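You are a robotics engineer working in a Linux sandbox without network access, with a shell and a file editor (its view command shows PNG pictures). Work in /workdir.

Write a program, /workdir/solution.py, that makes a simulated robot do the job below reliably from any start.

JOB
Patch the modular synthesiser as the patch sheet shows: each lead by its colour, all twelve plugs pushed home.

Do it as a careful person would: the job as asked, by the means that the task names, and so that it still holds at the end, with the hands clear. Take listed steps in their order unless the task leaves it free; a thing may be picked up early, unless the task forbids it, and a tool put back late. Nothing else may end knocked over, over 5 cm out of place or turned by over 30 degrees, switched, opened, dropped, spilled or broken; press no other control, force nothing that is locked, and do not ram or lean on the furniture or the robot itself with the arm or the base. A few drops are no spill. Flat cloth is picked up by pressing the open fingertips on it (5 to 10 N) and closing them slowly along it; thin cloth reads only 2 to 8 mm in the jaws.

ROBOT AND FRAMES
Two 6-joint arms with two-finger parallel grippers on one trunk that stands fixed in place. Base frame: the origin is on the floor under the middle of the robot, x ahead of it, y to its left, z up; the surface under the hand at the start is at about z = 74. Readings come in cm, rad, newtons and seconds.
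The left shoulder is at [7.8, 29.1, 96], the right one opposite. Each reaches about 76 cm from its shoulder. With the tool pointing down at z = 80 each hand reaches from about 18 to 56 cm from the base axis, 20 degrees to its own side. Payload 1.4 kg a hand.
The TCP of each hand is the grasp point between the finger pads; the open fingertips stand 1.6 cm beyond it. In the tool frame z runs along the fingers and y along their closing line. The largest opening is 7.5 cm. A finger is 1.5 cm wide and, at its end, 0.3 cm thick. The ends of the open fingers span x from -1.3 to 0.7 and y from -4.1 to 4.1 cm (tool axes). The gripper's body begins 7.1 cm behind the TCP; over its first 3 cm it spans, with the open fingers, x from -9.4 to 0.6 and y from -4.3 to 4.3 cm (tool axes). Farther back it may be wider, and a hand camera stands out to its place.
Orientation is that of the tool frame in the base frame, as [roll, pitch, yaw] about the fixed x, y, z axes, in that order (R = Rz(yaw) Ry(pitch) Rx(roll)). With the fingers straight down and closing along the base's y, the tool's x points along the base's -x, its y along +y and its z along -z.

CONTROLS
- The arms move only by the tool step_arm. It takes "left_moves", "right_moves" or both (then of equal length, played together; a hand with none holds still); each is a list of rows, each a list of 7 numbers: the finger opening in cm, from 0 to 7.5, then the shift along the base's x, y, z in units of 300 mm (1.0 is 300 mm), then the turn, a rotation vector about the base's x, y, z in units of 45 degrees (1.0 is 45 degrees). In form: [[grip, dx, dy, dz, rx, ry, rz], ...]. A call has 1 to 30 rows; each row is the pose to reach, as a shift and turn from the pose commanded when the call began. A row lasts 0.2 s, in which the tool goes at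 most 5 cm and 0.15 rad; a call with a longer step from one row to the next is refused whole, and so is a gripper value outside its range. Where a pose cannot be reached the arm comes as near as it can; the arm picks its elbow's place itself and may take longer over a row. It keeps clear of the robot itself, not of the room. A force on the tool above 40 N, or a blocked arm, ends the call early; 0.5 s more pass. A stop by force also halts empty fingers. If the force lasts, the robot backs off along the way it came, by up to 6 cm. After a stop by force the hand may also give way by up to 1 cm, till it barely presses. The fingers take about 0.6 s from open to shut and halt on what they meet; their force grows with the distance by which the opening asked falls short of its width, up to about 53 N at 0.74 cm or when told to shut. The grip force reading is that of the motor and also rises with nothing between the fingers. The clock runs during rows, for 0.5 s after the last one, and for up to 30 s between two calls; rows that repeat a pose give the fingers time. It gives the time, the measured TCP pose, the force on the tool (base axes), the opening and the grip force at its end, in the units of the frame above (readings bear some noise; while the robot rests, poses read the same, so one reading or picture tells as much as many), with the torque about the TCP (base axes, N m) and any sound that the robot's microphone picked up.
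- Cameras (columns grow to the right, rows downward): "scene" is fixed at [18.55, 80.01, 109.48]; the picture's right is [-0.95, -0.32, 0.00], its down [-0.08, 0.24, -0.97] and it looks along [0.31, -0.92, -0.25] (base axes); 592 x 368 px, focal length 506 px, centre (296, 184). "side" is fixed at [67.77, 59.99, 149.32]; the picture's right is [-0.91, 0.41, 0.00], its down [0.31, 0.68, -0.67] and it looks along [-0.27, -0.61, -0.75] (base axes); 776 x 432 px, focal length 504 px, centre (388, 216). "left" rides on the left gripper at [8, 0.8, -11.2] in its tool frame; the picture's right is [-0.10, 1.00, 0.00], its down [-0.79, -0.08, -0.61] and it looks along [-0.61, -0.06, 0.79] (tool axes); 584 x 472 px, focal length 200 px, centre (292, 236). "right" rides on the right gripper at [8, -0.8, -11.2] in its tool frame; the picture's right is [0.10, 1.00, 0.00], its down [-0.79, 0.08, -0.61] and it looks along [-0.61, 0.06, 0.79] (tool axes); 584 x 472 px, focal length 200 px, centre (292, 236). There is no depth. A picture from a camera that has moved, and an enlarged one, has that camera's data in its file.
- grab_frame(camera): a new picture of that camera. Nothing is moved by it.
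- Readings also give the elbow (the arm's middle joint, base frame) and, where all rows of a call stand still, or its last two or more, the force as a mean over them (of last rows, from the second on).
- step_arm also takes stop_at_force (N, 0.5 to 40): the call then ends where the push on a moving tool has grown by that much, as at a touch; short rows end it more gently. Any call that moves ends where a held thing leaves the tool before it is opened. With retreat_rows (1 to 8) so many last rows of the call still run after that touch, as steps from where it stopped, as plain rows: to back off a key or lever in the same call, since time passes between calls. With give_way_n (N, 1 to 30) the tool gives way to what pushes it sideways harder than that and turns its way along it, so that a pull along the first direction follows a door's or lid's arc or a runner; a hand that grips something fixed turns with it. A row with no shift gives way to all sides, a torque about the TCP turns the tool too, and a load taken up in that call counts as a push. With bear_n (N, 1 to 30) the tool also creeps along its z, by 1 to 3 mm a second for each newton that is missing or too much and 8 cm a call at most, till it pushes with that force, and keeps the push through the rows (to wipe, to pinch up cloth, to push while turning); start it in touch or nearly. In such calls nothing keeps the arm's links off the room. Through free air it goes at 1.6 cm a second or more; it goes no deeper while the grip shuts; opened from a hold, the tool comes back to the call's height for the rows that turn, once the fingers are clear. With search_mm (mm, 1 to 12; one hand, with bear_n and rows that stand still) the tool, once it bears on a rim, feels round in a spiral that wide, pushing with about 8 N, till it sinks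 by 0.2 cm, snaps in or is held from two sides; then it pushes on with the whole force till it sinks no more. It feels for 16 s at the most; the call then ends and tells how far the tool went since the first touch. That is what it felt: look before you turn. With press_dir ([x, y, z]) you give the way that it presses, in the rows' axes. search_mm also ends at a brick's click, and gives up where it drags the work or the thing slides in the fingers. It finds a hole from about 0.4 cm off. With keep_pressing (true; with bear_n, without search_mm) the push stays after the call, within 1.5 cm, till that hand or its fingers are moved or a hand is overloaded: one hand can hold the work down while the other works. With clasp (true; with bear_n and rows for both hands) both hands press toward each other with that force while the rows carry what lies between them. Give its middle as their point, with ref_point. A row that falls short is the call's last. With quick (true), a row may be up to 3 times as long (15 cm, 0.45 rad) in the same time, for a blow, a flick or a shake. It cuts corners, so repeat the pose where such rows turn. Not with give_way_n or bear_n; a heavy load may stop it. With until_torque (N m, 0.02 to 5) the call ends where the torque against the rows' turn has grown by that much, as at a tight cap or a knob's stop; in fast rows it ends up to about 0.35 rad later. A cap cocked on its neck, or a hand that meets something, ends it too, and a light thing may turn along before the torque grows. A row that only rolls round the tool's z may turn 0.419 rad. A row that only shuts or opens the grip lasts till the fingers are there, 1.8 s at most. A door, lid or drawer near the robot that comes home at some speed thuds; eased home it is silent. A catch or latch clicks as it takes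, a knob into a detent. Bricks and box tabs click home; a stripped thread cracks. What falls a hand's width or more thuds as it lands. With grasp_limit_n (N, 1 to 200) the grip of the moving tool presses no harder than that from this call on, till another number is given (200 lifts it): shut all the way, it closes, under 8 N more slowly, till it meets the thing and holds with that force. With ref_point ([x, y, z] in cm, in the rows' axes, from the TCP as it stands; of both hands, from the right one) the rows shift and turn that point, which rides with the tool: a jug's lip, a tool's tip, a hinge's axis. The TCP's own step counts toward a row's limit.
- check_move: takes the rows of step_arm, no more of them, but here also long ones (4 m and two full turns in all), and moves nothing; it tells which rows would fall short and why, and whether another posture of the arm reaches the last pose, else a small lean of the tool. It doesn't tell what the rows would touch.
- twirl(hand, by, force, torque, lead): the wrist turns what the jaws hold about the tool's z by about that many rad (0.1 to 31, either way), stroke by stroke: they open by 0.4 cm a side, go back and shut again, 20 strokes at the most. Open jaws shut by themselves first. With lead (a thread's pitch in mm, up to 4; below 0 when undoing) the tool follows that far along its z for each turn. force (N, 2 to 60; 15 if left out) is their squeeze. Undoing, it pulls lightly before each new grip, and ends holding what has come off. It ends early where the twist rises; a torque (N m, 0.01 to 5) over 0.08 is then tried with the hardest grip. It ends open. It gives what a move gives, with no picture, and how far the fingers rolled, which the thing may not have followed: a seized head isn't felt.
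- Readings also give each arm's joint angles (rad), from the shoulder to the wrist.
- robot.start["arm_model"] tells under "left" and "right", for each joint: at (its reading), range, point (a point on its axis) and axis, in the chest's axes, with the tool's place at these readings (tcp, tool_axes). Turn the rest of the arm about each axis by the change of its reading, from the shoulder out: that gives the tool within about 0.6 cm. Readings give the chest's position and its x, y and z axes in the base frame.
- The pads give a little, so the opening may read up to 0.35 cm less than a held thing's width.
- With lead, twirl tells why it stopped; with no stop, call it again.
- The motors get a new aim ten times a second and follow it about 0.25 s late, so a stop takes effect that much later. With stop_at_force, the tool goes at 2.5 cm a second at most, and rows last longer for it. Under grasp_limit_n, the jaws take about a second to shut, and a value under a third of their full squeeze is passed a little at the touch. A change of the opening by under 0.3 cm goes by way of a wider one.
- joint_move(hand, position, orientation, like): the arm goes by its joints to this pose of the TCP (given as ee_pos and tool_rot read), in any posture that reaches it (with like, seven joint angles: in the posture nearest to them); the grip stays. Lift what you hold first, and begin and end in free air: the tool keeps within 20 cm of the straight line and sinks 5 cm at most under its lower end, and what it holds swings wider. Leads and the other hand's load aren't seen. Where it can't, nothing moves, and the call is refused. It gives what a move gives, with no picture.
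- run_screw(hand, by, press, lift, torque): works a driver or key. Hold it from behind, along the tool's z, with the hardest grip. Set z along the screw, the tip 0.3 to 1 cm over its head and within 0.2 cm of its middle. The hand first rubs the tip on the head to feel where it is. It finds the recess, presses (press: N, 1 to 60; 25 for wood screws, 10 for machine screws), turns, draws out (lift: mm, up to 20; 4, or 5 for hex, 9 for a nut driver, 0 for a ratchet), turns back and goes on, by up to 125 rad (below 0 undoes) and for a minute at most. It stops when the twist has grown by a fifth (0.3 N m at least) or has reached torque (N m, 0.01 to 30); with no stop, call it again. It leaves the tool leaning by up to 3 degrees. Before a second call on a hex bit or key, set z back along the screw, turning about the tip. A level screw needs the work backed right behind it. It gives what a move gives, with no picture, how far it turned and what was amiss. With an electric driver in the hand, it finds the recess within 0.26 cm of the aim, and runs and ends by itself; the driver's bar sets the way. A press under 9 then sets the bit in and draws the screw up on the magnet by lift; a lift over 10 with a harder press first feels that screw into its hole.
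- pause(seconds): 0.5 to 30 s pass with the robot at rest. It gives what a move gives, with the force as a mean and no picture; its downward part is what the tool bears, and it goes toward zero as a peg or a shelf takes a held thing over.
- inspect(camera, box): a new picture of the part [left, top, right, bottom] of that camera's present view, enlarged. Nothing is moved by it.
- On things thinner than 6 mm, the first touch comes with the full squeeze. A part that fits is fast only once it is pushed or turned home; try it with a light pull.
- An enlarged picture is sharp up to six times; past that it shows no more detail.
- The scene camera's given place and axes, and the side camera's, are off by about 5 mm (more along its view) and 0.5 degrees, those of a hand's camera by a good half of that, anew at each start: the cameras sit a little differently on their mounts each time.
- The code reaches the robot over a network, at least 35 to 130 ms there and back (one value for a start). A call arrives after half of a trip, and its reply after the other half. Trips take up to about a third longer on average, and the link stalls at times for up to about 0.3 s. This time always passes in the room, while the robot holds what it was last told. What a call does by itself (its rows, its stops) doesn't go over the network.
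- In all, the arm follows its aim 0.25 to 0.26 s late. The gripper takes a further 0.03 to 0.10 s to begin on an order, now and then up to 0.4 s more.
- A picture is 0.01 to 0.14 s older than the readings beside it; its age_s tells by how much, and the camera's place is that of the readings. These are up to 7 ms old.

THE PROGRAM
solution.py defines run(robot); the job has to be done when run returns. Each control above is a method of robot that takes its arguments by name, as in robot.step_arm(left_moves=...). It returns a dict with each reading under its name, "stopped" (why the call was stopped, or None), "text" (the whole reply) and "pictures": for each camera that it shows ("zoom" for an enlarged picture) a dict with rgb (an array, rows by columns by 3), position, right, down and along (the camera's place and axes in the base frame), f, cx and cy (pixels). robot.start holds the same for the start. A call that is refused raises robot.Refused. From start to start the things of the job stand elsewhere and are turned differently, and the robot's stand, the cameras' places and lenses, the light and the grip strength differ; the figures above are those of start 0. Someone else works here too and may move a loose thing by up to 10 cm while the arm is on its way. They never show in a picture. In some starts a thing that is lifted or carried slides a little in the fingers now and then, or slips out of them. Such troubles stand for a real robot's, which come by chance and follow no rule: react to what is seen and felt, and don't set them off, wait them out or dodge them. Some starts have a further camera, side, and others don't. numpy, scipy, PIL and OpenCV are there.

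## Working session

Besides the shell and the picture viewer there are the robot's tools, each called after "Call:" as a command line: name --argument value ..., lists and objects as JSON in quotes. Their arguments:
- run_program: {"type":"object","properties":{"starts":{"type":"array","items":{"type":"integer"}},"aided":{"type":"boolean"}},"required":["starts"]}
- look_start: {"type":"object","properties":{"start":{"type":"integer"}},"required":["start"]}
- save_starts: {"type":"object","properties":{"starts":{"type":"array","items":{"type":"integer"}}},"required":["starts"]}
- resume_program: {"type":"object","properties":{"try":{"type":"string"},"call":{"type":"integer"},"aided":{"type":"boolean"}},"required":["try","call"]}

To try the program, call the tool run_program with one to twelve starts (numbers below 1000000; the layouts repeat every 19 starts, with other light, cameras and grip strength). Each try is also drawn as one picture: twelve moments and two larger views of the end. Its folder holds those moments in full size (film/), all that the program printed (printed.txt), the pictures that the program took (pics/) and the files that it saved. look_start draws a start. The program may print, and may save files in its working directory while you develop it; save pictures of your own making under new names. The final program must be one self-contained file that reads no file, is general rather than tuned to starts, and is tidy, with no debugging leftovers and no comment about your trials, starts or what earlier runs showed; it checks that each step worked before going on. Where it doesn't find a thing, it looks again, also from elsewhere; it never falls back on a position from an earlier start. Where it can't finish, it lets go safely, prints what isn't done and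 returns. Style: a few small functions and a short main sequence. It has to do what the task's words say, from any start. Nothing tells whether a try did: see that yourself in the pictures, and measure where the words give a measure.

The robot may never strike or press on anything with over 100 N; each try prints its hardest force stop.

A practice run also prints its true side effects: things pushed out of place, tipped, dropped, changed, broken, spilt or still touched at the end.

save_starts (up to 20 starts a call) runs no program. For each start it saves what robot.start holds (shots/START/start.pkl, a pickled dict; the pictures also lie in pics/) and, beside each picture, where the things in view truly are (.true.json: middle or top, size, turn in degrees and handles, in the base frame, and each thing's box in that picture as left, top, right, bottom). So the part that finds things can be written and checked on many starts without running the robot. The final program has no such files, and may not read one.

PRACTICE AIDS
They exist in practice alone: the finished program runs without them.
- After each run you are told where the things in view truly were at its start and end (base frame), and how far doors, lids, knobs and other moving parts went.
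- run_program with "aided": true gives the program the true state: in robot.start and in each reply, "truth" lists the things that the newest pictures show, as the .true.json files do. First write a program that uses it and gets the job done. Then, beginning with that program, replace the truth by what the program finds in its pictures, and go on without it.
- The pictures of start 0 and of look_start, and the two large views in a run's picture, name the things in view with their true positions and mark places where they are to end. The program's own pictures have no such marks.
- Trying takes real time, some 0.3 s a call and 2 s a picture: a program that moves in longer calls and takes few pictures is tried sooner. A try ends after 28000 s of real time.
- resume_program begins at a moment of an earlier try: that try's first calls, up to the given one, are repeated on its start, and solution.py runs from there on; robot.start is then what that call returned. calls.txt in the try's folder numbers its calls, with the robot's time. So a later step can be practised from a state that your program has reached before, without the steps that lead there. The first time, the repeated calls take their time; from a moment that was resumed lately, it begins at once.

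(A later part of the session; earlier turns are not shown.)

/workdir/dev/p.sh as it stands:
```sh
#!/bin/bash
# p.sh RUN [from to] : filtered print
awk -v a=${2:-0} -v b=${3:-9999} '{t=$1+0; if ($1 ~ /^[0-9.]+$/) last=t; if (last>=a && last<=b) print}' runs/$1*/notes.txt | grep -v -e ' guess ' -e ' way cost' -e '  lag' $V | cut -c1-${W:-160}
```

Call:
run_program --starts '[209,210,211,213,215,216,218,220,222,225]' --aided true

```text
start 209: the program ran to its end; ended at 1650 s after 1163 calls; force stops 0; side effects: none; picture: runs/024_start209/film.png
truly, at the start (base frame, cm): red patch lead middle [33.1, 4.4, 74.3]; red plug middle [33.0, 17.6, 74.6], turned 1.0 degrees; red plug middle [33.1, -8.8, 74.6], turned 180.0 degrees; yellow patch lead middle [36.3, -0.7, 74.3]; yellow plug middle [37.4, 15.4, 74.6], turned 176.0 degrees; yellow plug middle [35.4, -16.9, 74.6], turned -3.0 degrees; blue patch lead middle [39.9, 3.8, 74.3]; blue plug middle [39.6, 22.0, 74.6], turned -179.0 degrees; blue plug middle [40.4, -14.4, 74.6], turned 2.0 degrees; green patch lead middle [70.3, 8.0, 74.3]; green plug middle [70.2, 22.2, 74.6], turned 0.0 degrees; green plug middle [70.2, -6.2, 74.6], turned 180.0 degrees; purple patch lead middle [44.5, 6.2, 74.3]; purple plug middle [44.9, 25.4, 74.6], turned 177.0 degrees; purple plug middle [44.1, -13.0, 74.6], turned 0.0 degrees; orange patch lead middle [65.2, 2.6, 74.3]
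truly, at the end (base frame, cm): red patch lead middle [53.3, 18.8, 83.0]; red plug middle [54.0, 23.8, 80.0], turned -2.0 degrees; red plug middle [54.0, 20.3, 80.0], turned 62.0 degrees; yellow patch lead middle [55.5, 18.3, 84.1]; yellow plug middle [50.6, 25.5, 80.1], turned -10.0 degrees; yellow plug middle [54.1, 13.3, 80.1], turned 154.0 degrees; blue patch lead middle [55.7, 8.3, 83.1]; blue plug middle [54.0, 16.8, 80.1], turned 68.0 degrees; blue plug middle [54.1, -0.7, 80.0], turned -167.0 degrees; green patch lead middle [47.2, 1.9, 83.3]; green plug middle [50.7, 4.5, 80.0], turned -86.0 degrees; green plug middle [50.7, -2.5, 80.0], turned -69.0 degrees; purple patch lead middle [47.5, 0.9, 82.9]; purple plug middle [50.6, 11.5, 80.0], turned 134.0 degrees; purple plug middle [50.7, -9.5, 80.1], turned -165.0 degrees; orange patch lead middle [54.9, -8.8, 84.0]
59 Trouble: the jaws didn't close on the plug alone
98 Trouble: the jaws didn't close on the plug alone
252 Trouble: the plug has left the jaws
283 Trouble: the orange plug isn't seen to sit well in the jaws
411 Trouble: the orange plug isn't where it was seen
886 Trouble: the jaws didn't close on the plug alone
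1581 Trouble: the jaws didn't close on the plug alone
1650 All twelve plugs are home.

start 210: the program ran to its end; ended at 1702 s after 1153 calls; force stops 0; side effects: none; picture: runs/024_start210/film.png
truly, at the start (base frame, cm): red patch lead middle [32.8, -8.7, 74.3]; red plug middle [32.3, 4.4, 74.6], turned 2.0 degrees; red plug middle [33.2, -21.9, 74.6], turned -178.0 degrees; yellow patch lead middle [36.4, -3.0, 74.3]; yellow plug middle [35.8, 13.2, 74.6], turned -178.0 degrees; yellow plug middle [37.2, -19.2, 74.6], turned 3.0 degrees; blue patch lead middle [40.3, -4.1, 74.3]; blue plug middle [40.4, 14.1, 74.6], turned 180.0 degrees; blue plug middle [40.4, -22.3, 74.6], turned 0.0 degrees; green patch lead middle [70.9, 2.2, 74.3]; green plug middle [70.3, 16.4, 74.6], turned 2.0 degrees; green plug middle [71.2, -12.0, 74.6], turned -179.0 degrees; purple patch lead middle [43.3, -4.7, 74.3]; purple plug middle [43.3, 14.5, 74.6], turned 179.0 degrees; purple plug middle [43.3, -23.9, 74.6], turned 1.0 degrees; orange patch lead middle [68.3, -7.5, 74.3]
truly, at the end (base frame, cm): red patch lead middle [52.5, 10.5, 87.0]; red plug middle [52.9, 12.7, 80.0], turned 21.0 degrees; red plug middle [53.3, 9.2, 80.0], turned -170.0 degrees; yellow patch lead middle [41.0, 8.2, 79.6]; yellow plug middle [49.3, 14.0, 80.0], turned -3.0 degrees; yellow plug middle [37.2, -0.7, 74.8], turned 8.0 degrees; blue patch lead middle [55.0, -2.6, 84.3]; blue plug middle [55.9, -11.6, 80.0], turned 1.0 degrees; blue plug middle [53.8, 5.7, 80.0], turned -13.0 degrees; green patch lead middle [47.9, 10.6, 79.2]; green plug middle [43.4, 12.9, 75.1], turned -62.0 degrees; green plug middle [47.8, -0.9, 75.1], turned -7.0 degrees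; purple patch lead middle [31.5, 3.9, 69.9]; purple plug middle [42.2, 13.2, 74.7], turned -36.0 degrees; purple plug middle [27.5, 1.9, 53.9], turned 124.0 degrees; orange patch lead middle [57.2, -17.7, 83.2]
300 Trouble: the jaws didn't close on the plug alone
731 Trouble: the jaws didn't close on the plug alone
751 Trouble: the jaws didn't close on the plug alone
788 Trouble: the jaws didn't close on the plug alone
963 Trouble: the yellow plug can't be gripped where it lies
988 Trouble: the yellow plug isn't where it was seen
1031 Trouble: the jaws didn't close on the plug alone
1078 Trouble: the jaws didn't close on the plug alone
1207 Trouble: the yellow plug didn't enter ENV GATE
1552 Trouble: the green plug isn't where it was seen
1574 Trouble: the green plug isn't where it was seen
1626 Trouble: the jaws didn't close on the plug alone
1659 Trouble: the green plug isn't where it was seen
1690 Trouble: the jaws didn't close on the plug alone

start 211: the program ran to its end; ended at 1702 s after 1262 calls; force stops 1, the hardest at 40 N; side effects: sy blue b is still touched; picture: runs/024_start211/film.png
truly, at the start (base frame, cm): red patch lead middle [33.9, 19.8, 74.3]; red plug middle [24.5, 29.1, 74.6], turned 46.0 degrees; red plug middle [43.2, 10.5, 74.6], turned -135.0 degrees; yellow patch lead middle [32.3, 27.0, 74.3]; yellow plug middle [21.1, 38.7, 74.6], turned -136.0 degrees; yellow plug middle [43.6, 15.4, 74.6], turned 44.0 degrees; blue patch lead middle [34.9, 29.2, 74.3]; blue plug middle [22.1, 42.1, 74.6], turned -135.0 degrees; blue plug middle [47.9, 16.3, 74.6], turned 45.0 degrees; green patch lead middle [54.6, 51.8, 74.3]; green plug middle [44.5, 61.8, 74.6], turned 45.0 degrees; green plug middle [64.6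, 41.7, 74.6], turned -135.0 degrees; purple patch lead middle [37.5, 30.8, 74.3]; purple plug middle [23.9, 44.4, 74.6], turned -136.0 degrees; purple plug middle [51.1, 17.3, 74.6], turned 46.0 degrees; orange patch lead middle [54.0, 48.2, 74.3]
truly, at the end (base frame, cm): red patch lead middle [33.7, 45.6, 79.5]; red plug middle [36.7, 50.0, 80.0], turned -88.0 degrees; red plug middle [26.0, 49.0, 74.8], turned -170.0 degrees; yellow patch lead middle [41.0, 45.2, 87.2]; yellow plug middle [43.7, 42.1, 80.0], turned 4.0 degrees; yellow plug middle [33.0, 49.0, 80.0], turned -133.0 degrees; blue patch lead middle [30.1, 30.5, 79.2]; blue plug middle [42.7, 23.4, 75.2], turned -162.0 degrees; blue plug middle [25.4, 39.6, 85.9], turned -130.0 degrees; green patch lead middle [41.4, 27.4, 74.4]; green plug middle [32.1, 37.4, 74.6], turned -110.0 degrees; green plug middle [50.1, 16.6, 74.6], turned 48.0 degrees; purple patch lead middle [37.1, 30.6, 74.3]; purple plug middle [23.9, 44.5, 74.6], turned -138.0 degrees; purple plug middle [51.0, 17.4, 74.6], turned 52.0 degrees; orange patch lead middle [56.6, 30.9, 84.2]
228 Trouble: the orange plug isn't where it was seen
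260 Trouble: the jaws didn't close on the plug alone
295 Trouble: the jaws didn't close on the plug alone
448 Trouble: the jaws didn't close on the plug alone
470 Trouble: the jaws didn't close on the plug alone
512 Trouble: the left arm was held up on its way
542 Trouble: the jaws didn't close on the plug alone
644 Trouble: the jaws didn't close on the plug alone
1055 Trouble: the red plug isn't where it was seen
1092 Trouble: the jaws didn't close on the plug alone
1125 Trouble: the left arm was held up on its way
1277 Trouble: the jaws didn't close on the plug alone
1300 Trouble: the jaws didn't close on the plug alone

start 213: the program ran to its end; ended at 1702 s after 1222 calls; force stops 0; side effects: none; picture: runs/024_start213/film.png
truly, at the start (base frame, cm): red patch lead middle [28.0, -1.0, 74.3]; red plug middle [28.3, 12.2, 74.6], turned -1.0 degrees; red plug middle [27.5, -14.2, 74.6], turned 178.0 degrees; yellow patch lead middle [31.7, 7.8, 74.3]; yellow plug middle [31.2, 24.0, 74.6], turned -179.0 degrees; yellow plug middle [32.2, -8.4, 74.6], turned 2.0 degrees; blue patch lead middle [33.9, -0.2, 74.3]; blue plug middle [35.1, 17.9, 74.6], turned 176.0 degrees; blue plug middle [32.8, -18.4, 74.6], turned -3.0 degrees; green patch lead middle [66.5, -6.4, 74.3]; green plug middle [65.7, 7.8, 74.6], turned 3.0 degrees; green plug middle [67.2, -20.5, 74.6], turned -177.0 degrees; purple patch lead middle [37.2, -1.8, 74.3]; purple plug middle [38.5, 17.3, 74.6], turned 175.0 degrees; purple plug middle [36.0, -21.0, 74.6], turned -3.0 degrees; orange patch lead middle [62.3, 0.9, 74.3]
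truly, at the end (base frame, cm): red patch lead middle [47.2, 14.5, 84.6]; red plug middle [49.9, 17.1, 80.0], turned -6.0 degrees; red plug middle [50.1, 13.6, 80.0], turned -167.0 degrees; yellow patch lead middle [49.2, 11.9, 88.3]; yellow plug middle [46.5, 18.7, 80.1], turned -1.0 degrees; yellow plug middle [50.5, 6.6, 80.0], turned 148.0 degrees; blue patch lead middle [51.8, 2.7, 85.6]; blue plug middle [51.2, -7.4, 80.1], turned 169.0 degrees; blue plug middle [50.3, 10.1, 80.0], turned -146.0 degrees; green patch lead middle [48.4, -6.0, 87.6]; green plug middle [47.5, -2.3, 80.0], turned 79.0 degrees; green plug middle [47.9, -9.4, 80.0], turned 136.0 degrees; purple patch lead middle [41.8, -2.8, 74.4]; purple plug middle [43.3, 15.6, 74.6], turned -22.0 degrees; purple plug middle [39.7, -18.6, 74.6], turned 112.0 degrees; orange patch lead middle [37.5, -23.5, 75.5]
275 Trouble: the orange plug isn't where it was seen
306 Trouble: the orange plug isn't where it was seen
342 Trouble: no loose orange plug is in view
513 Trouble: the orange plug isn't where it was seen
554 Trouble: the right arm was held up on its way
596 Trouble: no loose orange plug is in view
619 Trouble: no loose orange plug is in view
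681 Trouble: the orange plug isn't where it was seen
704 Trouble: the jaws didn't close on the plug alone
883 Trouble: no loose red plug is in view
911 Trouble: the left arm was held up on its way
1650 Trouble: the purple plug isn't seen to sit well in the jaws

start 215: the program ran to its end; ended at 1459 s after 995 calls; force stops 0; side effects: none; picture: runs/024_start215/film.png
truly, at the start (base frame, cm): red patch lead middle [33.9, -13.9, 74.3]; red plug middle [33.7, -0.7, 74.6], turned 1.0 degrees; red plug middle [33.9, -27.1, 74.6], turned 180.0 degrees; yellow patch lead middle [37.3, -7.0, 74.3]; yellow plug middle [37.4, 9.2, 74.6], turned 180.0 degrees; yellow plug middle [37.4, -23.2, 74.6], turned 0.0 degrees; blue patch lead middle [40.3, -9.1, 74.3]; blue plug middle [40.4, 9.1, 74.6], turned 180.0 degrees; blue plug middle [40.4, -27.3, 74.6], turned 0.0 degrees; green patch lead middle [72.3, -17.6, 74.3]; green plug middle [71.4, -3.4, 74.6], turned 4.0 degrees; green plug middle [72.9, -31.8, 74.6], turned -177.0 degrees; purple patch lead middle [43.3, -9.7, 74.3]; purple plug middle [43.3, 9.5, 74.6], turned 179.0 degrees; purple plug middle [43.3, -28.9, 74.6], turned 1.0 degrees; orange patch lead middle [67.9, -11.2, 74.3]
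truly, at the end (base frame, cm): red patch lead middle [56.0, 4.7, 87.1]; red plug middle [54.8, 6.1, 80.0], turned 7.0 degrees; red plug middle [54.6, 2.5, 80.0], turned 172.0 degrees; yellow patch lead middle [52.7, -0.2, 86.3]; yellow plug middle [51.6, 8.0, 80.0], turned 123.0 degrees; yellow plug middle [54.1, -4.5, 80.0], turned 88.0 degrees; blue patch lead middle [55.2, -9.4, 83.6]; blue plug middle [54.3, -0.9, 80.0], turned 57.0 degrees; blue plug middle [53.0, -18.4, 80.1], turned 157.0 degrees; green patch lead middle [47.1, -16.8, 81.8]; green plug middle [49.5, -19.9, 80.1], turned 107.0 degrees; green plug middle [50.0, -12.9, 80.0], turned 50.0 degrees; purple patch lead middle [50.6, -16.6, 86.7]; purple plug middle [49.0, -26.9, 80.0], turned 10.0 degrees; purple plug middle [50.6, -5.9, 80.0], turned 111.0 degrees; orange patch lead middle [54.0, -22.8, 86.9]
1142 Trouble: the jaws didn't close on the plug alone
1164 Trouble: the purple plug isn't seen to sit well in the jaws
1458 All twelve plugs are home.

start 216: the program ran to its end; ended at 1275 s after 964 calls; force stops 0; side effects: none; picture: runs/024_start216/film.png
truly, at the start (base frame, cm): red patch lead middle [30.1, 25.6, 74.3]; red plug middle [20.8, 35.0, 74.6], turned 45.0 degrees; red plug middle [39.3, 16.2, 74.6], turned -136.0 degrees; yellow patch lead middle [31.3, 28.5, 74.3]; yellow plug middle [19.9, 40.0, 74.6], turned -135.0 degrees; yellow plug middle [42.8, 17.1, 74.6], turned 45.0 degrees; blue patch lead middle [34.9, 29.2, 74.3]; blue plug middle [22.1, 42.1, 74.6], turned -135.0 degrees; blue plug middle [47.9, 16.3, 74.6], turned 45.0 degrees; green patch lead middle [61.8, 45.6, 74.3]; green plug middle [52.0, 55.8, 74.6], turned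 44.0 degrees; green plug middle [71.6, 35.3, 74.6], turned -137.0 degrees; purple patch lead middle [38.9, 31.3, 74.3]; purple plug middle [25.6, 45.2, 74.6], turned -137.0 degrees; purple plug middle [52.3, 17.5, 74.6], turned 45.0 degrees; orange patch lead middle [50.1, 53.4, 74.3]
truly, at the end (base frame, cm): red patch lead middle [35.2, 51.4, 86.8]; red plug middle [32.7, 53.6, 80.0], turned 41.0 degrees; red plug middle [35.0, 51.0, 80.0], turned -147.0 degrees; yellow patch lead middle [32.3, 46.4, 81.9]; yellow plug middle [39.7, 45.8, 80.0], turned -154.0 degrees; yellow plug middle [28.9, 52.6, 80.0], turned 84.0 degrees; blue patch lead middle [46.6, 42.9, 87.1]; blue plug middle [37.3, 48.4, 80.0], turned 38.0 degrees; blue plug middle [49.0, 35.4, 80.1], turned 153.0 degrees; green patch lead middle [46.2, 34.5, 87.5]; green plug middle [43.0, 37.0, 80.0], turned 91.0 degrees; green plug middle [47.7, 31.8, 80.0], turned 137.0 degrees; purple patch lead middle [45.7, 33.8, 82.9]; purple plug middle [38.3, 42.2, 80.0], turned 49.0 degrees; purple plug middle [52.3, 26.6, 80.0], turned -56.0 degrees; orange patch lead middle [54.2, 30.2, 86.8]
401 Trouble: the left arm was held up on its way
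457 Trouble: the jaws didn't close on the plug alone
627 Trouble: the yellow plug isn't where it was seen
1275 All twelve plugs are home.

start 218: the program ran to its end; ended at 1701 s after 1239 calls; force stops 2, the hardest at 40 N; side effects: sy purple a on the floor; sy purple b on the floor; sy green a on the floor; sy blue lead is still touched; picture: runs/024_start218/film.png
truly, at the start (base frame, cm): red patch lead middle [33.5, -11.8, 74.3]; red plug middle [34.0, 1.4, 74.6], turned -2.0 degrees; red plug middle [32.8, -25.0, 74.6], turned 177.0 degrees; yellow patch lead middle [36.5, -0.2, 74.3]; yellow plug middle [36.3, 16.0, 74.6], turned -179.0 degrees; yellow plug middle [36.9, -16.4, 74.6], turned 2.0 degrees; blue patch lead middle [40.3, -4.1, 74.3]; blue plug middle [40.4, 14.1, 74.6], turned 180.0 degrees; blue plug middle [40.4, -22.3, 74.6], turned 0.0 degrees; green patch lead middle [69.7, -12.5, 74.3]; green plug middle [69.6, 1.7, 74.6], turned 1.0 degrees; green plug middle [69.7, -26.7, 74.6], turned 180.0 degrees; purple patch lead middle [44.3, -3.1, 74.3]; purple plug middle [45.1, 16.1, 74.6], turned 176.0 degrees; purple plug middle [43.6, -22.2, 74.6], turned -1.0 degrees; orange patch lead middle [67.3, -1.3, 74.3]
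truly, at the end (base frame, cm): red patch lead middle [35.9, 9.3, 86.6]; red plug middle [33.6, 11.7, 80.0], turned 29.0 degrees; red plug middle [33.9, 8.2, 80.1], turned 129.0 degrees; yellow patch lead middle [31.1, 3.3, 86.0]; yellow plug middle [30.0, 13.1, 80.1], turned -9.0 degrees; yellow plug middle [34.5, 1.2, 80.0], turned 134.0 degrees; blue patch lead middle [34.2, -5.8, 87.5]; blue plug middle [34.2, 4.7, 80.2], turned -15.0 degrees; blue plug middle [35.7, -12.7, 80.4], turned -161.0 degrees; green patch lead middle [26.1, -1.3, 3.7]; green plug middle [30.3, -8.0, 0.6], turned 164.0 degrees; green plug middle [17.8, -0.9, 5.3], turned 174.0 degrees; purple patch lead middle [45.5, -8.9, 0.4]; purple plug middle [33.2, -1.3, 0.6], turned -152.0 degrees; purple plug middle [46.0, -2.1, 0.6], turned -117.0 degrees; orange patch lead middle [38.0, -20.8, 83.4]
141 Trouble: the jaws didn't close on the plug alone
574 Trouble: the jaws didn't close on the plug alone
597 Trouble: the jaws didn't close on the plug alone
1284 Trouble: the left arm was held up on its way
1288 Trouble: the left arm was held up on its way
1376 Trouble: no loose green plug is in view
1420 Trouble: the right arm was held up on its way
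1512 Trouble: no loose green plug is in view
1536 Trouble: the left arm was held up on its way
1571 Trouble: no loose green plug is in view
1592 Trouble: no loose green plug is in view
1617 Trouble: no loose green plug is in view
1659 Trouble: no loose green plug is in view
1690 Trouble: the right arm was held up on its way

start 220: the program ran to its end; ended at 1507 s after 1059 calls; force stops 0; side effects: none; picture: runs/024_start220/film.png
truly, at the start (base frame, cm): red patch lead middle [32.5, -15.3, 74.3]; red plug middle [32.4, -2.1, 74.6], turned 0.0 degrees; red plug middle [32.4, -28.5, 74.6], turned 180.0 degrees; yellow patch lead middle [34.8, -10.8, 74.3]; yellow plug middle [34.0, 5.4, 74.6], turned -177.0 degrees; yellow plug middle [34.4, -26.9, 74.6], turned -7.0 degrees; blue patch lead middle [37.8, -17.2, 74.3]; blue plug middle [39.5, 0.9, 74.6], turned 174.0 degrees; blue plug middle [36.2, -35.4, 74.6], turned -8.0 degrees; green patch lead middle [70.3, -12.0, 74.3]; green plug middle [70.2, 2.2, 74.6], turned 0.0 degrees; green plug middle [70.2, -26.2, 74.6], turned 180.0 degrees; purple patch lead middle [41.9, -11.4, 74.3]; purple plug middle [42.2, 7.8, 74.6], turned 178.0 degrees; purple plug middle [41.7, -30.6, 74.6], turned 0.0 degrees; orange patch lead middle [67.3, -14.1, 74.3]
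truly, at the end (base frame, cm): red patch lead middle [56.5, -5.1, 86.2]; red plug middle [56.2, -1.2, 80.0], turned 19.0 degrees; red plug middle [55.8, -4.7, 80.0], turned 127.0 degrees; yellow patch lead middle [56.8, -6.8, 85.1]; yellow plug middle [53.0, 0.9, 80.0], turned -3.0 degrees; yellow plug middle [55.0, -11.7, 80.0], turned 146.0 degrees; blue patch lead middle [57.0, -16.2, 88.0]; blue plug middle [55.4, -8.2, 80.0], turned -10.0 degrees; blue plug middle [53.3, -25.6, 80.1], turned -162.0 degrees; green patch lead middle [50.1, -25.2, 87.0]; green plug middle [49.7, -26.9, 80.1], turned 179.0 degrees; green plug middle [50.6, -19.9, 80.0], turned -109.0 degrees; purple patch lead middle [52.8, -25.1, 86.8]; purple plug middle [48.9, -33.8, 80.1], turned -50.0 degrees; purple plug middle [51.4, -13.0, 80.0], turned -180.0 degrees; orange patch lead middle [52.8, -31.9, 87.0]
1507 All twelve plugs are home.

start 222: the program ran to its end; ended at 1702 s after 1251 calls; force stops 0; side effects: sy green a on the floor; picture: runs/024_start222/film.png
truly, at the start (base frame, cm): red patch lead middle [29.9, 24.9, 74.3]; red plug middle [20.9, 34.6, 74.6], turned 43.0 degrees; red plug middle [38.8, 15.1, 74.6], turned -138.0 degrees; yellow patch lead middle [34.9, 24.9, 74.3]; yellow plug middle [23.6, 36.5, 74.6], turned -136.0 degrees; yellow plug middle [46.3, 13.4, 74.6], turned 45.0 degrees; blue patch lead middle [38.5, 25.6, 74.3]; blue plug middle [25.7, 38.5, 74.6], turned -135.0 degrees; blue plug middle [51.4, 12.8, 74.6], turned 45.0 degrees; green patch lead middle [58.2, 48.3, 74.3]; green plug middle [48.1, 58.3, 74.6], turned 45.0 degrees; green plug middle [68.2, 38.2, 74.6], turned -135.0 degrees; purple patch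 lead middle [41.0, 27.3, 74.3]; purple plug middle [27.4, 40.9, 74.6], turned -136.0 degrees; purple plug middle [54.6, 13.8, 74.6], turned 46.0 degrees; orange patch lead middle [60.5, 40.8, 74.3]
truly, at the end (base frame, cm): red patch lead middle [42.2, 42.0, 85.9]; red plug middle [38.1, 42.9, 80.0], turned 52.0 degrees; red plug middle [40.8, 40.6, 80.0], turned -129.0 degrees; yellow patch lead middle [43.6, 39.5, 87.1]; yellow plug middle [34.6, 41.5, 80.0], turned 56.0 degrees; yellow plug middle [46.0, 36.0, 80.0], turned -165.0 degrees; blue patch lead middle [52.1, 30.0, 82.3]; blue plug middle [43.4, 38.3, 80.0], turned 35.0 degrees; blue plug middle [56.5, 26.8, 80.0], turned -168.0 degrees; green patch lead middle [20.6, 20.1, 2.5]; green plug middle [21.5, 33.4, 0.8], turned -63.0 degrees; green plug middle [19.8, 6.7, 5.4], turned -75.0 degrees; purple patch lead middle [55.4, 25.5, 82.8]; purple plug middle [45.1, 32.3, 80.0], turned 30.0 degrees; purple plug middle [60.8, 18.4, 80.0], turned -52.0 degrees; orange patch lead middle [62.7, 22.7, 86.6]
1040 Trouble: the green plug isn't seen to sit well in the jaws
1082 Trouble: no loose green plug is in view
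1120 Trouble: no loose green plug is in view
1145 Trouble: no loose green plug is in view
1176 Trouble: no loose green plug is in view
1211 Trouble: no loose green plug is in view
1239 Trouble: no loose green plug is in view
1266 Trouble: no loose green plug is in view
1522 Trouble: no loose green plug is in view
1547 Trouble: no loose green plug is in view
1584 Trouble: no loose green plug is in view
1617 Trouble: no loose green plug is in view
1639 Trouble: no loose green plug is in view
1677 Trouble: no loose green plug is in view

start 225: the program ran to its end; ended at 1709 s after 1184 calls; force stops 0; side effects: sy orange a on the floor; picture: runs/024_start225/film.png
truly, at the start (base frame, cm): red patch lead middle [36.7, 17.5, 74.3]; red plug middle [27.4, 26.9, 74.6], turned 45.0 degrees; red plug middle [45.8, 8.0, 74.6], turned -136.0 degrees; yellow patch lead middle [37.2, 22.2, 74.3]; yellow plug middle [25.7, 33.5, 74.6], turned -135.0 degrees; yellow plug middle [48.9, 11.0, 74.6], turned 46.0 degrees; blue patch lead middle [42.9, 19.7, 74.3]; blue plug middle [30.4, 33.0, 74.6], turned -137.0 degrees; blue plug middle [55.4, 6.6, 74.6], turned 44.0 degrees; green patch lead middle [57.1, 49.8, 74.3]; green plug middle [47.1, 59.9, 74.6], turned 45.0 degrees; green plug middle [67.0, 39.6, 74.6], turned -136.0 degrees; purple patch lead middle [41.8, 25.6, 74.3]; purple plug middle [28.4, 39.4, 74.6], turned -137.0 degrees; purple plug middle [55.2, 11.8, 74.6], turned 45.0 degrees; orange patch lead middle [62.4, 39.0, 74.3]
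truly, at the end (base frame, cm): red patch lead middle [46.5, 38.3, 85.6]; red plug middle [45.8, 37.6, 80.0], turned 5.0 degrees; red plug middle [43.3, 40.2, 80.1], turned 2.0 degrees; yellow patch lead middle [39.3, 26.3, 74.3]; yellow plug middle [28.9, 34.9, 74.6], turned -72.0 degrees; yellow plug middle [49.9, 14.2, 74.6], turned 44.0 degrees; blue patch lead middle [57.9, 30.8, 85.6]; blue plug middle [48.3, 35.2, 80.0], turned 36.0 degrees; blue plug middle [60.6, 22.8, 80.0], turned 154.0 degrees; green patch lead middle [46.9, 18.4, 74.4]; green plug middle [39.6, 29.3, 74.6], turned -114.0 degrees; green plug middle [56.2, 8.2, 74.6], turned 53.0 degrees; purple patch lead middle [43.1, 27.4, 74.3]; purple plug middle [30.0, 41.4, 74.6], turned -145.0 degrees; purple plug middle [55.3, 12.6, 74.6], turned 38.0 degrees; orange patch lead middle [30.9, 7.0, 2.7]
407 Trouble: no loose orange plug is in view
429 Trouble: no loose orange plug is in view
459 Trouble: no loose orange plug is in view
478 Trouble: no loose orange plug is in view
497 Trouble: no loose orange plug is in view
528 Trouble: no loose orange plug is in view
550 Trouble: no loose orange plug is in view
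592 Trouble: no loose orange plug is in view
701 Trouble: the jaws didn't close on the plug alone
1233 Trouble: the jaws didn't close on the plug alone
1435 Trouble: the jaws didn't close on the plug alone
```

```bash
cd /workdir; cat dev/q.sh; grep -h "pulled" runs/024_start*/notes.txt | head -60
```

```text
#!/bin/bash
# q.sh RUN [from to] : short notes
V="-e starts -e panel -e pic.[0-9] -e .fit. -e best -e settle -e survey -e rest -e HEARD -e DIRECT -e SYNTH $V" W=${W:-120} bash dev/p.sh "$@" | awk '/ choice /{if (c++) next} !/ choice /{c=0} {print}' | sed -e 's/  */ /g' -e 's/\[ /[/g' -e 's/ \]/]/g' -e 's/the arm was blocked.*/blocked/' -e 's/stopped in row//'
 366.4   pulled 6 [0.21 0.05 0.38] 1.08 [0.4, -1.1, -5.4]
 368.1   pulled 10 [0.06 0.05 0.1 ] 1.08 [0.8, -1.4, 0.4]
 370.4   pulled 14 [ 1.05 -0.65  3.59] 1.08 [0.3, -0.1, -0.6]
 580.2   pulled 6 [0.03 0.28 0.21] 1.1 [-1.2, -0.7, -4.9]
 581.9   pulled 10 [-0.12  0.23  0.03] 1.1 [0.9, -0.1, -1.4]
 584.2   pulled 14 [-0.08  0.13  0.3 ] 1.1 [0.6, -1.2, -1.8]
 586.3   pulled 18 [ 7.53 -1.16 13.23] 1.1 [0.5, 1.0, 0.3]
 784.9   pulled 6 [0.14 0.27 0.36] 1.07 [1.6, -0.5, -7.1]
 786.6   pulled 10 [0.01 0.24 0.18] 1.07 [1.0, -0.3, -1.6]
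 788.8   pulled 14 [0.   0.2  0.39] 1.07 [1.1, -1.0, -1.4]
 790.8   pulled 18 [ 8.07 -0.97 13.1 ] 1.07 [0.5, -0.2, -1.7]
1026.0   pulled 6 [ 0.18 -0.08  0.29] 1.05 [-0.2, 0.3, -7.2]
1027.0   pulled 10 [ 0.23 -0.02  0.48] 1.05 [-4.6, -2.7, -6.9]
1028.1   pulled 14 [3.21 0.99 7.37] 1.05 [-0.5, 0.2, -1.1]
1233.3   pulled 6 [-0.07  0.12  0.01] 1.04 [0.4, 0.3, -7.8]
1234.5   pulled 10 [-0.02  0.2   0.12] 1.04 [-2.1, -0.9, -8.3]
1235.8   pulled 14 [4.51 2.33 9.41] 1.04 [-0.6, -0.1, -0.9]
1483.1   pulled 6 [0.08 0.12 0.05] 1.04 [-1.4, -0.3, -5.2]
1484.3   pulled 10 [0.16 0.12 0.19] 1.04 [-0.7, -0.8, -8.2]
1486.1   pulled 14 [-0.01 -0.03  0.85] 1.04 [0.8, 1.1, -2.3]
1488.1   pulled 18 [ 6.81  3.04 13.4 ] 1.04 [0.2, -0.5, -1.4]
 198.3   pulled 6 [0.17 0.17 0.27] 1.05 [-0.1, -0.7, -6.1]
 199.5   pulled 10 [0.26 0.2  0.38] 1.05 [-1.0, -1.2, -8.8]
 201.2   pulled 14 [0.07 0.07 0.27] 1.05 [-0.5, 1.0, -1.6]
 203.2   pulled 18 [5.67 0.92 9.49] 1.05 [2.0, -0.6, -0.7]
 400.1   pulled 6 [ 0.05  0.08 -0.  ] 1.07 [1.3, 0.8, -7.5]
 401.9   pulled 10 [-0.13  0.13 -0.13] 1.07 [0.2, 0.7, -1.5]
 404.1   pulled 14 [-0.12  0.09  0.14] 1.05 [0.1, -0.3, -1.8]
 406.4   pulled 18 [ 6.25  3.87 18.05] 1.05 [-1.9, -1.6, 0.4]
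 620.1   pulled 6 [0.11 0.11 0.19] 1.03 [2.0, -1.7, -7.7]
 621.2   pulled 10 [0.18 0.1  0.37] 1.03 [-0.9, 0.5, -7.5]
 622.9   pulled 14 [-0.06  0.08  0.59] 1.02 [0.6, 0.5, -2.3]
 624.7   pulled 18 [ 6.55 -3.47 12.44] 1.02 [0.6, -1.0, 1.0]
 824.7   pulled 6 [-0.03  0.14  0.  ] 1.13 [-1.9, 0.0, -5.1]
 826.4   pulled 10 [-0.17  0.19 -0.28] 1.13 [-0.6, -2.5, -0.1]
 828.6   pulled 14 [-0.19  0.18  0.  ] 1.14 [-2.5, -2.6, -0.4]
 830.6   pulled 18 [ 6.18 -4.68 16.66] 1.11 [0.3, 0.2, 2.3]
1086.5   pulled 6 [ 0.32 -0.01  0.25] 1.05 [-1.1, -0.1, -4.4]
1088.2   pulled 10 [0.16 0.02 0.16] 1.05 [1.3, 0.2, -0.9]
1090.7   pulled 14 [ 0.2  -0.06  0.31] 1.05 [0.8, 1.0, -6.4]
1092.9   pulled 18 [ 6.17  4.44 19.6 ] 1.05 [-0.4, 0.0, -0.1]
1340.0   pulled 6 [0.07 0.11 0.  ] 1.09 [0.5, -1.1, -1.2]
1342.4   pulled 10 [0.07 0.11 0.02] 1.09 [-0.8, -1.0, -0.7]
1344.9   pulled 14 [0.09 0.1  0.19] 1.09 [2.9, -2.6, -5.3]
1348.0   pulled 18 [0.16 0.16 0.43] 1.09 [0.6, -0.5, -5.5]
1350.8   pulled 22 [ 5.78 -5.18 28.32] 1.11 [-0.1, 0.1, 0.1]
 171.1   pulled 6 [ 0.14 -0.07  0.07] 1.07 [-1.3, -1.0, -5.3]
 172.2   pulled 10 [ 0.05 -0.27  0.18] 1.07 [-1.1, -1.2, -8.2]
 173.4   pulled 14 [ 2.88 -2.99  6.45] 1.07 [1.0, -0.3, -1.6]
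 552.4   pulled 6 [ 0.1  -0.09  0.12] 1.07 [1.9, -1.2, -5.5]
 553.4   pulled 10 [ 0.12 -0.18  0.33] 1.07 [-1.3, 0.4, -7.9]
 554.6   pulled 14 [ 3.21 -2.58  7.53] 1.07 [-1.4, 0.1, -0.2]
 869.0   pulled 6 [-0.01  0.03  0.19] 1.1 [1.6, 1.2, -8.3]
 870.0   pulled 10 [0.07 0.03 0.51] 1.1 [0.6, -0.5, -9.8]
 870.9   pulled 14 [0.18 0.06 1.4 ] 1.1 [-3.8, -4.4, -3.8]
 871.9   pulled 18 [ 6.02 -0.69  8.18] 1.1 [0.1, -0.6, 0.1]
1175.8   pulled 6 [ 0.16 -0.03  0.1 ] 1.08 [-2.2, 2.5, -3.6]
1176.7   pulled 10 [ 0.16 -0.06  0.18] 1.08 [-2.4, 1.3, -7.8]
1177.7   pulled 14 [ 0.23 -0.09  0.43] 1.08 [-2.6, 0.9, -9.1]
1178.8   pulled 18 [ 2.57 -2.31  5.45] 1.08 [0.1, -1.0, -0.8]
```

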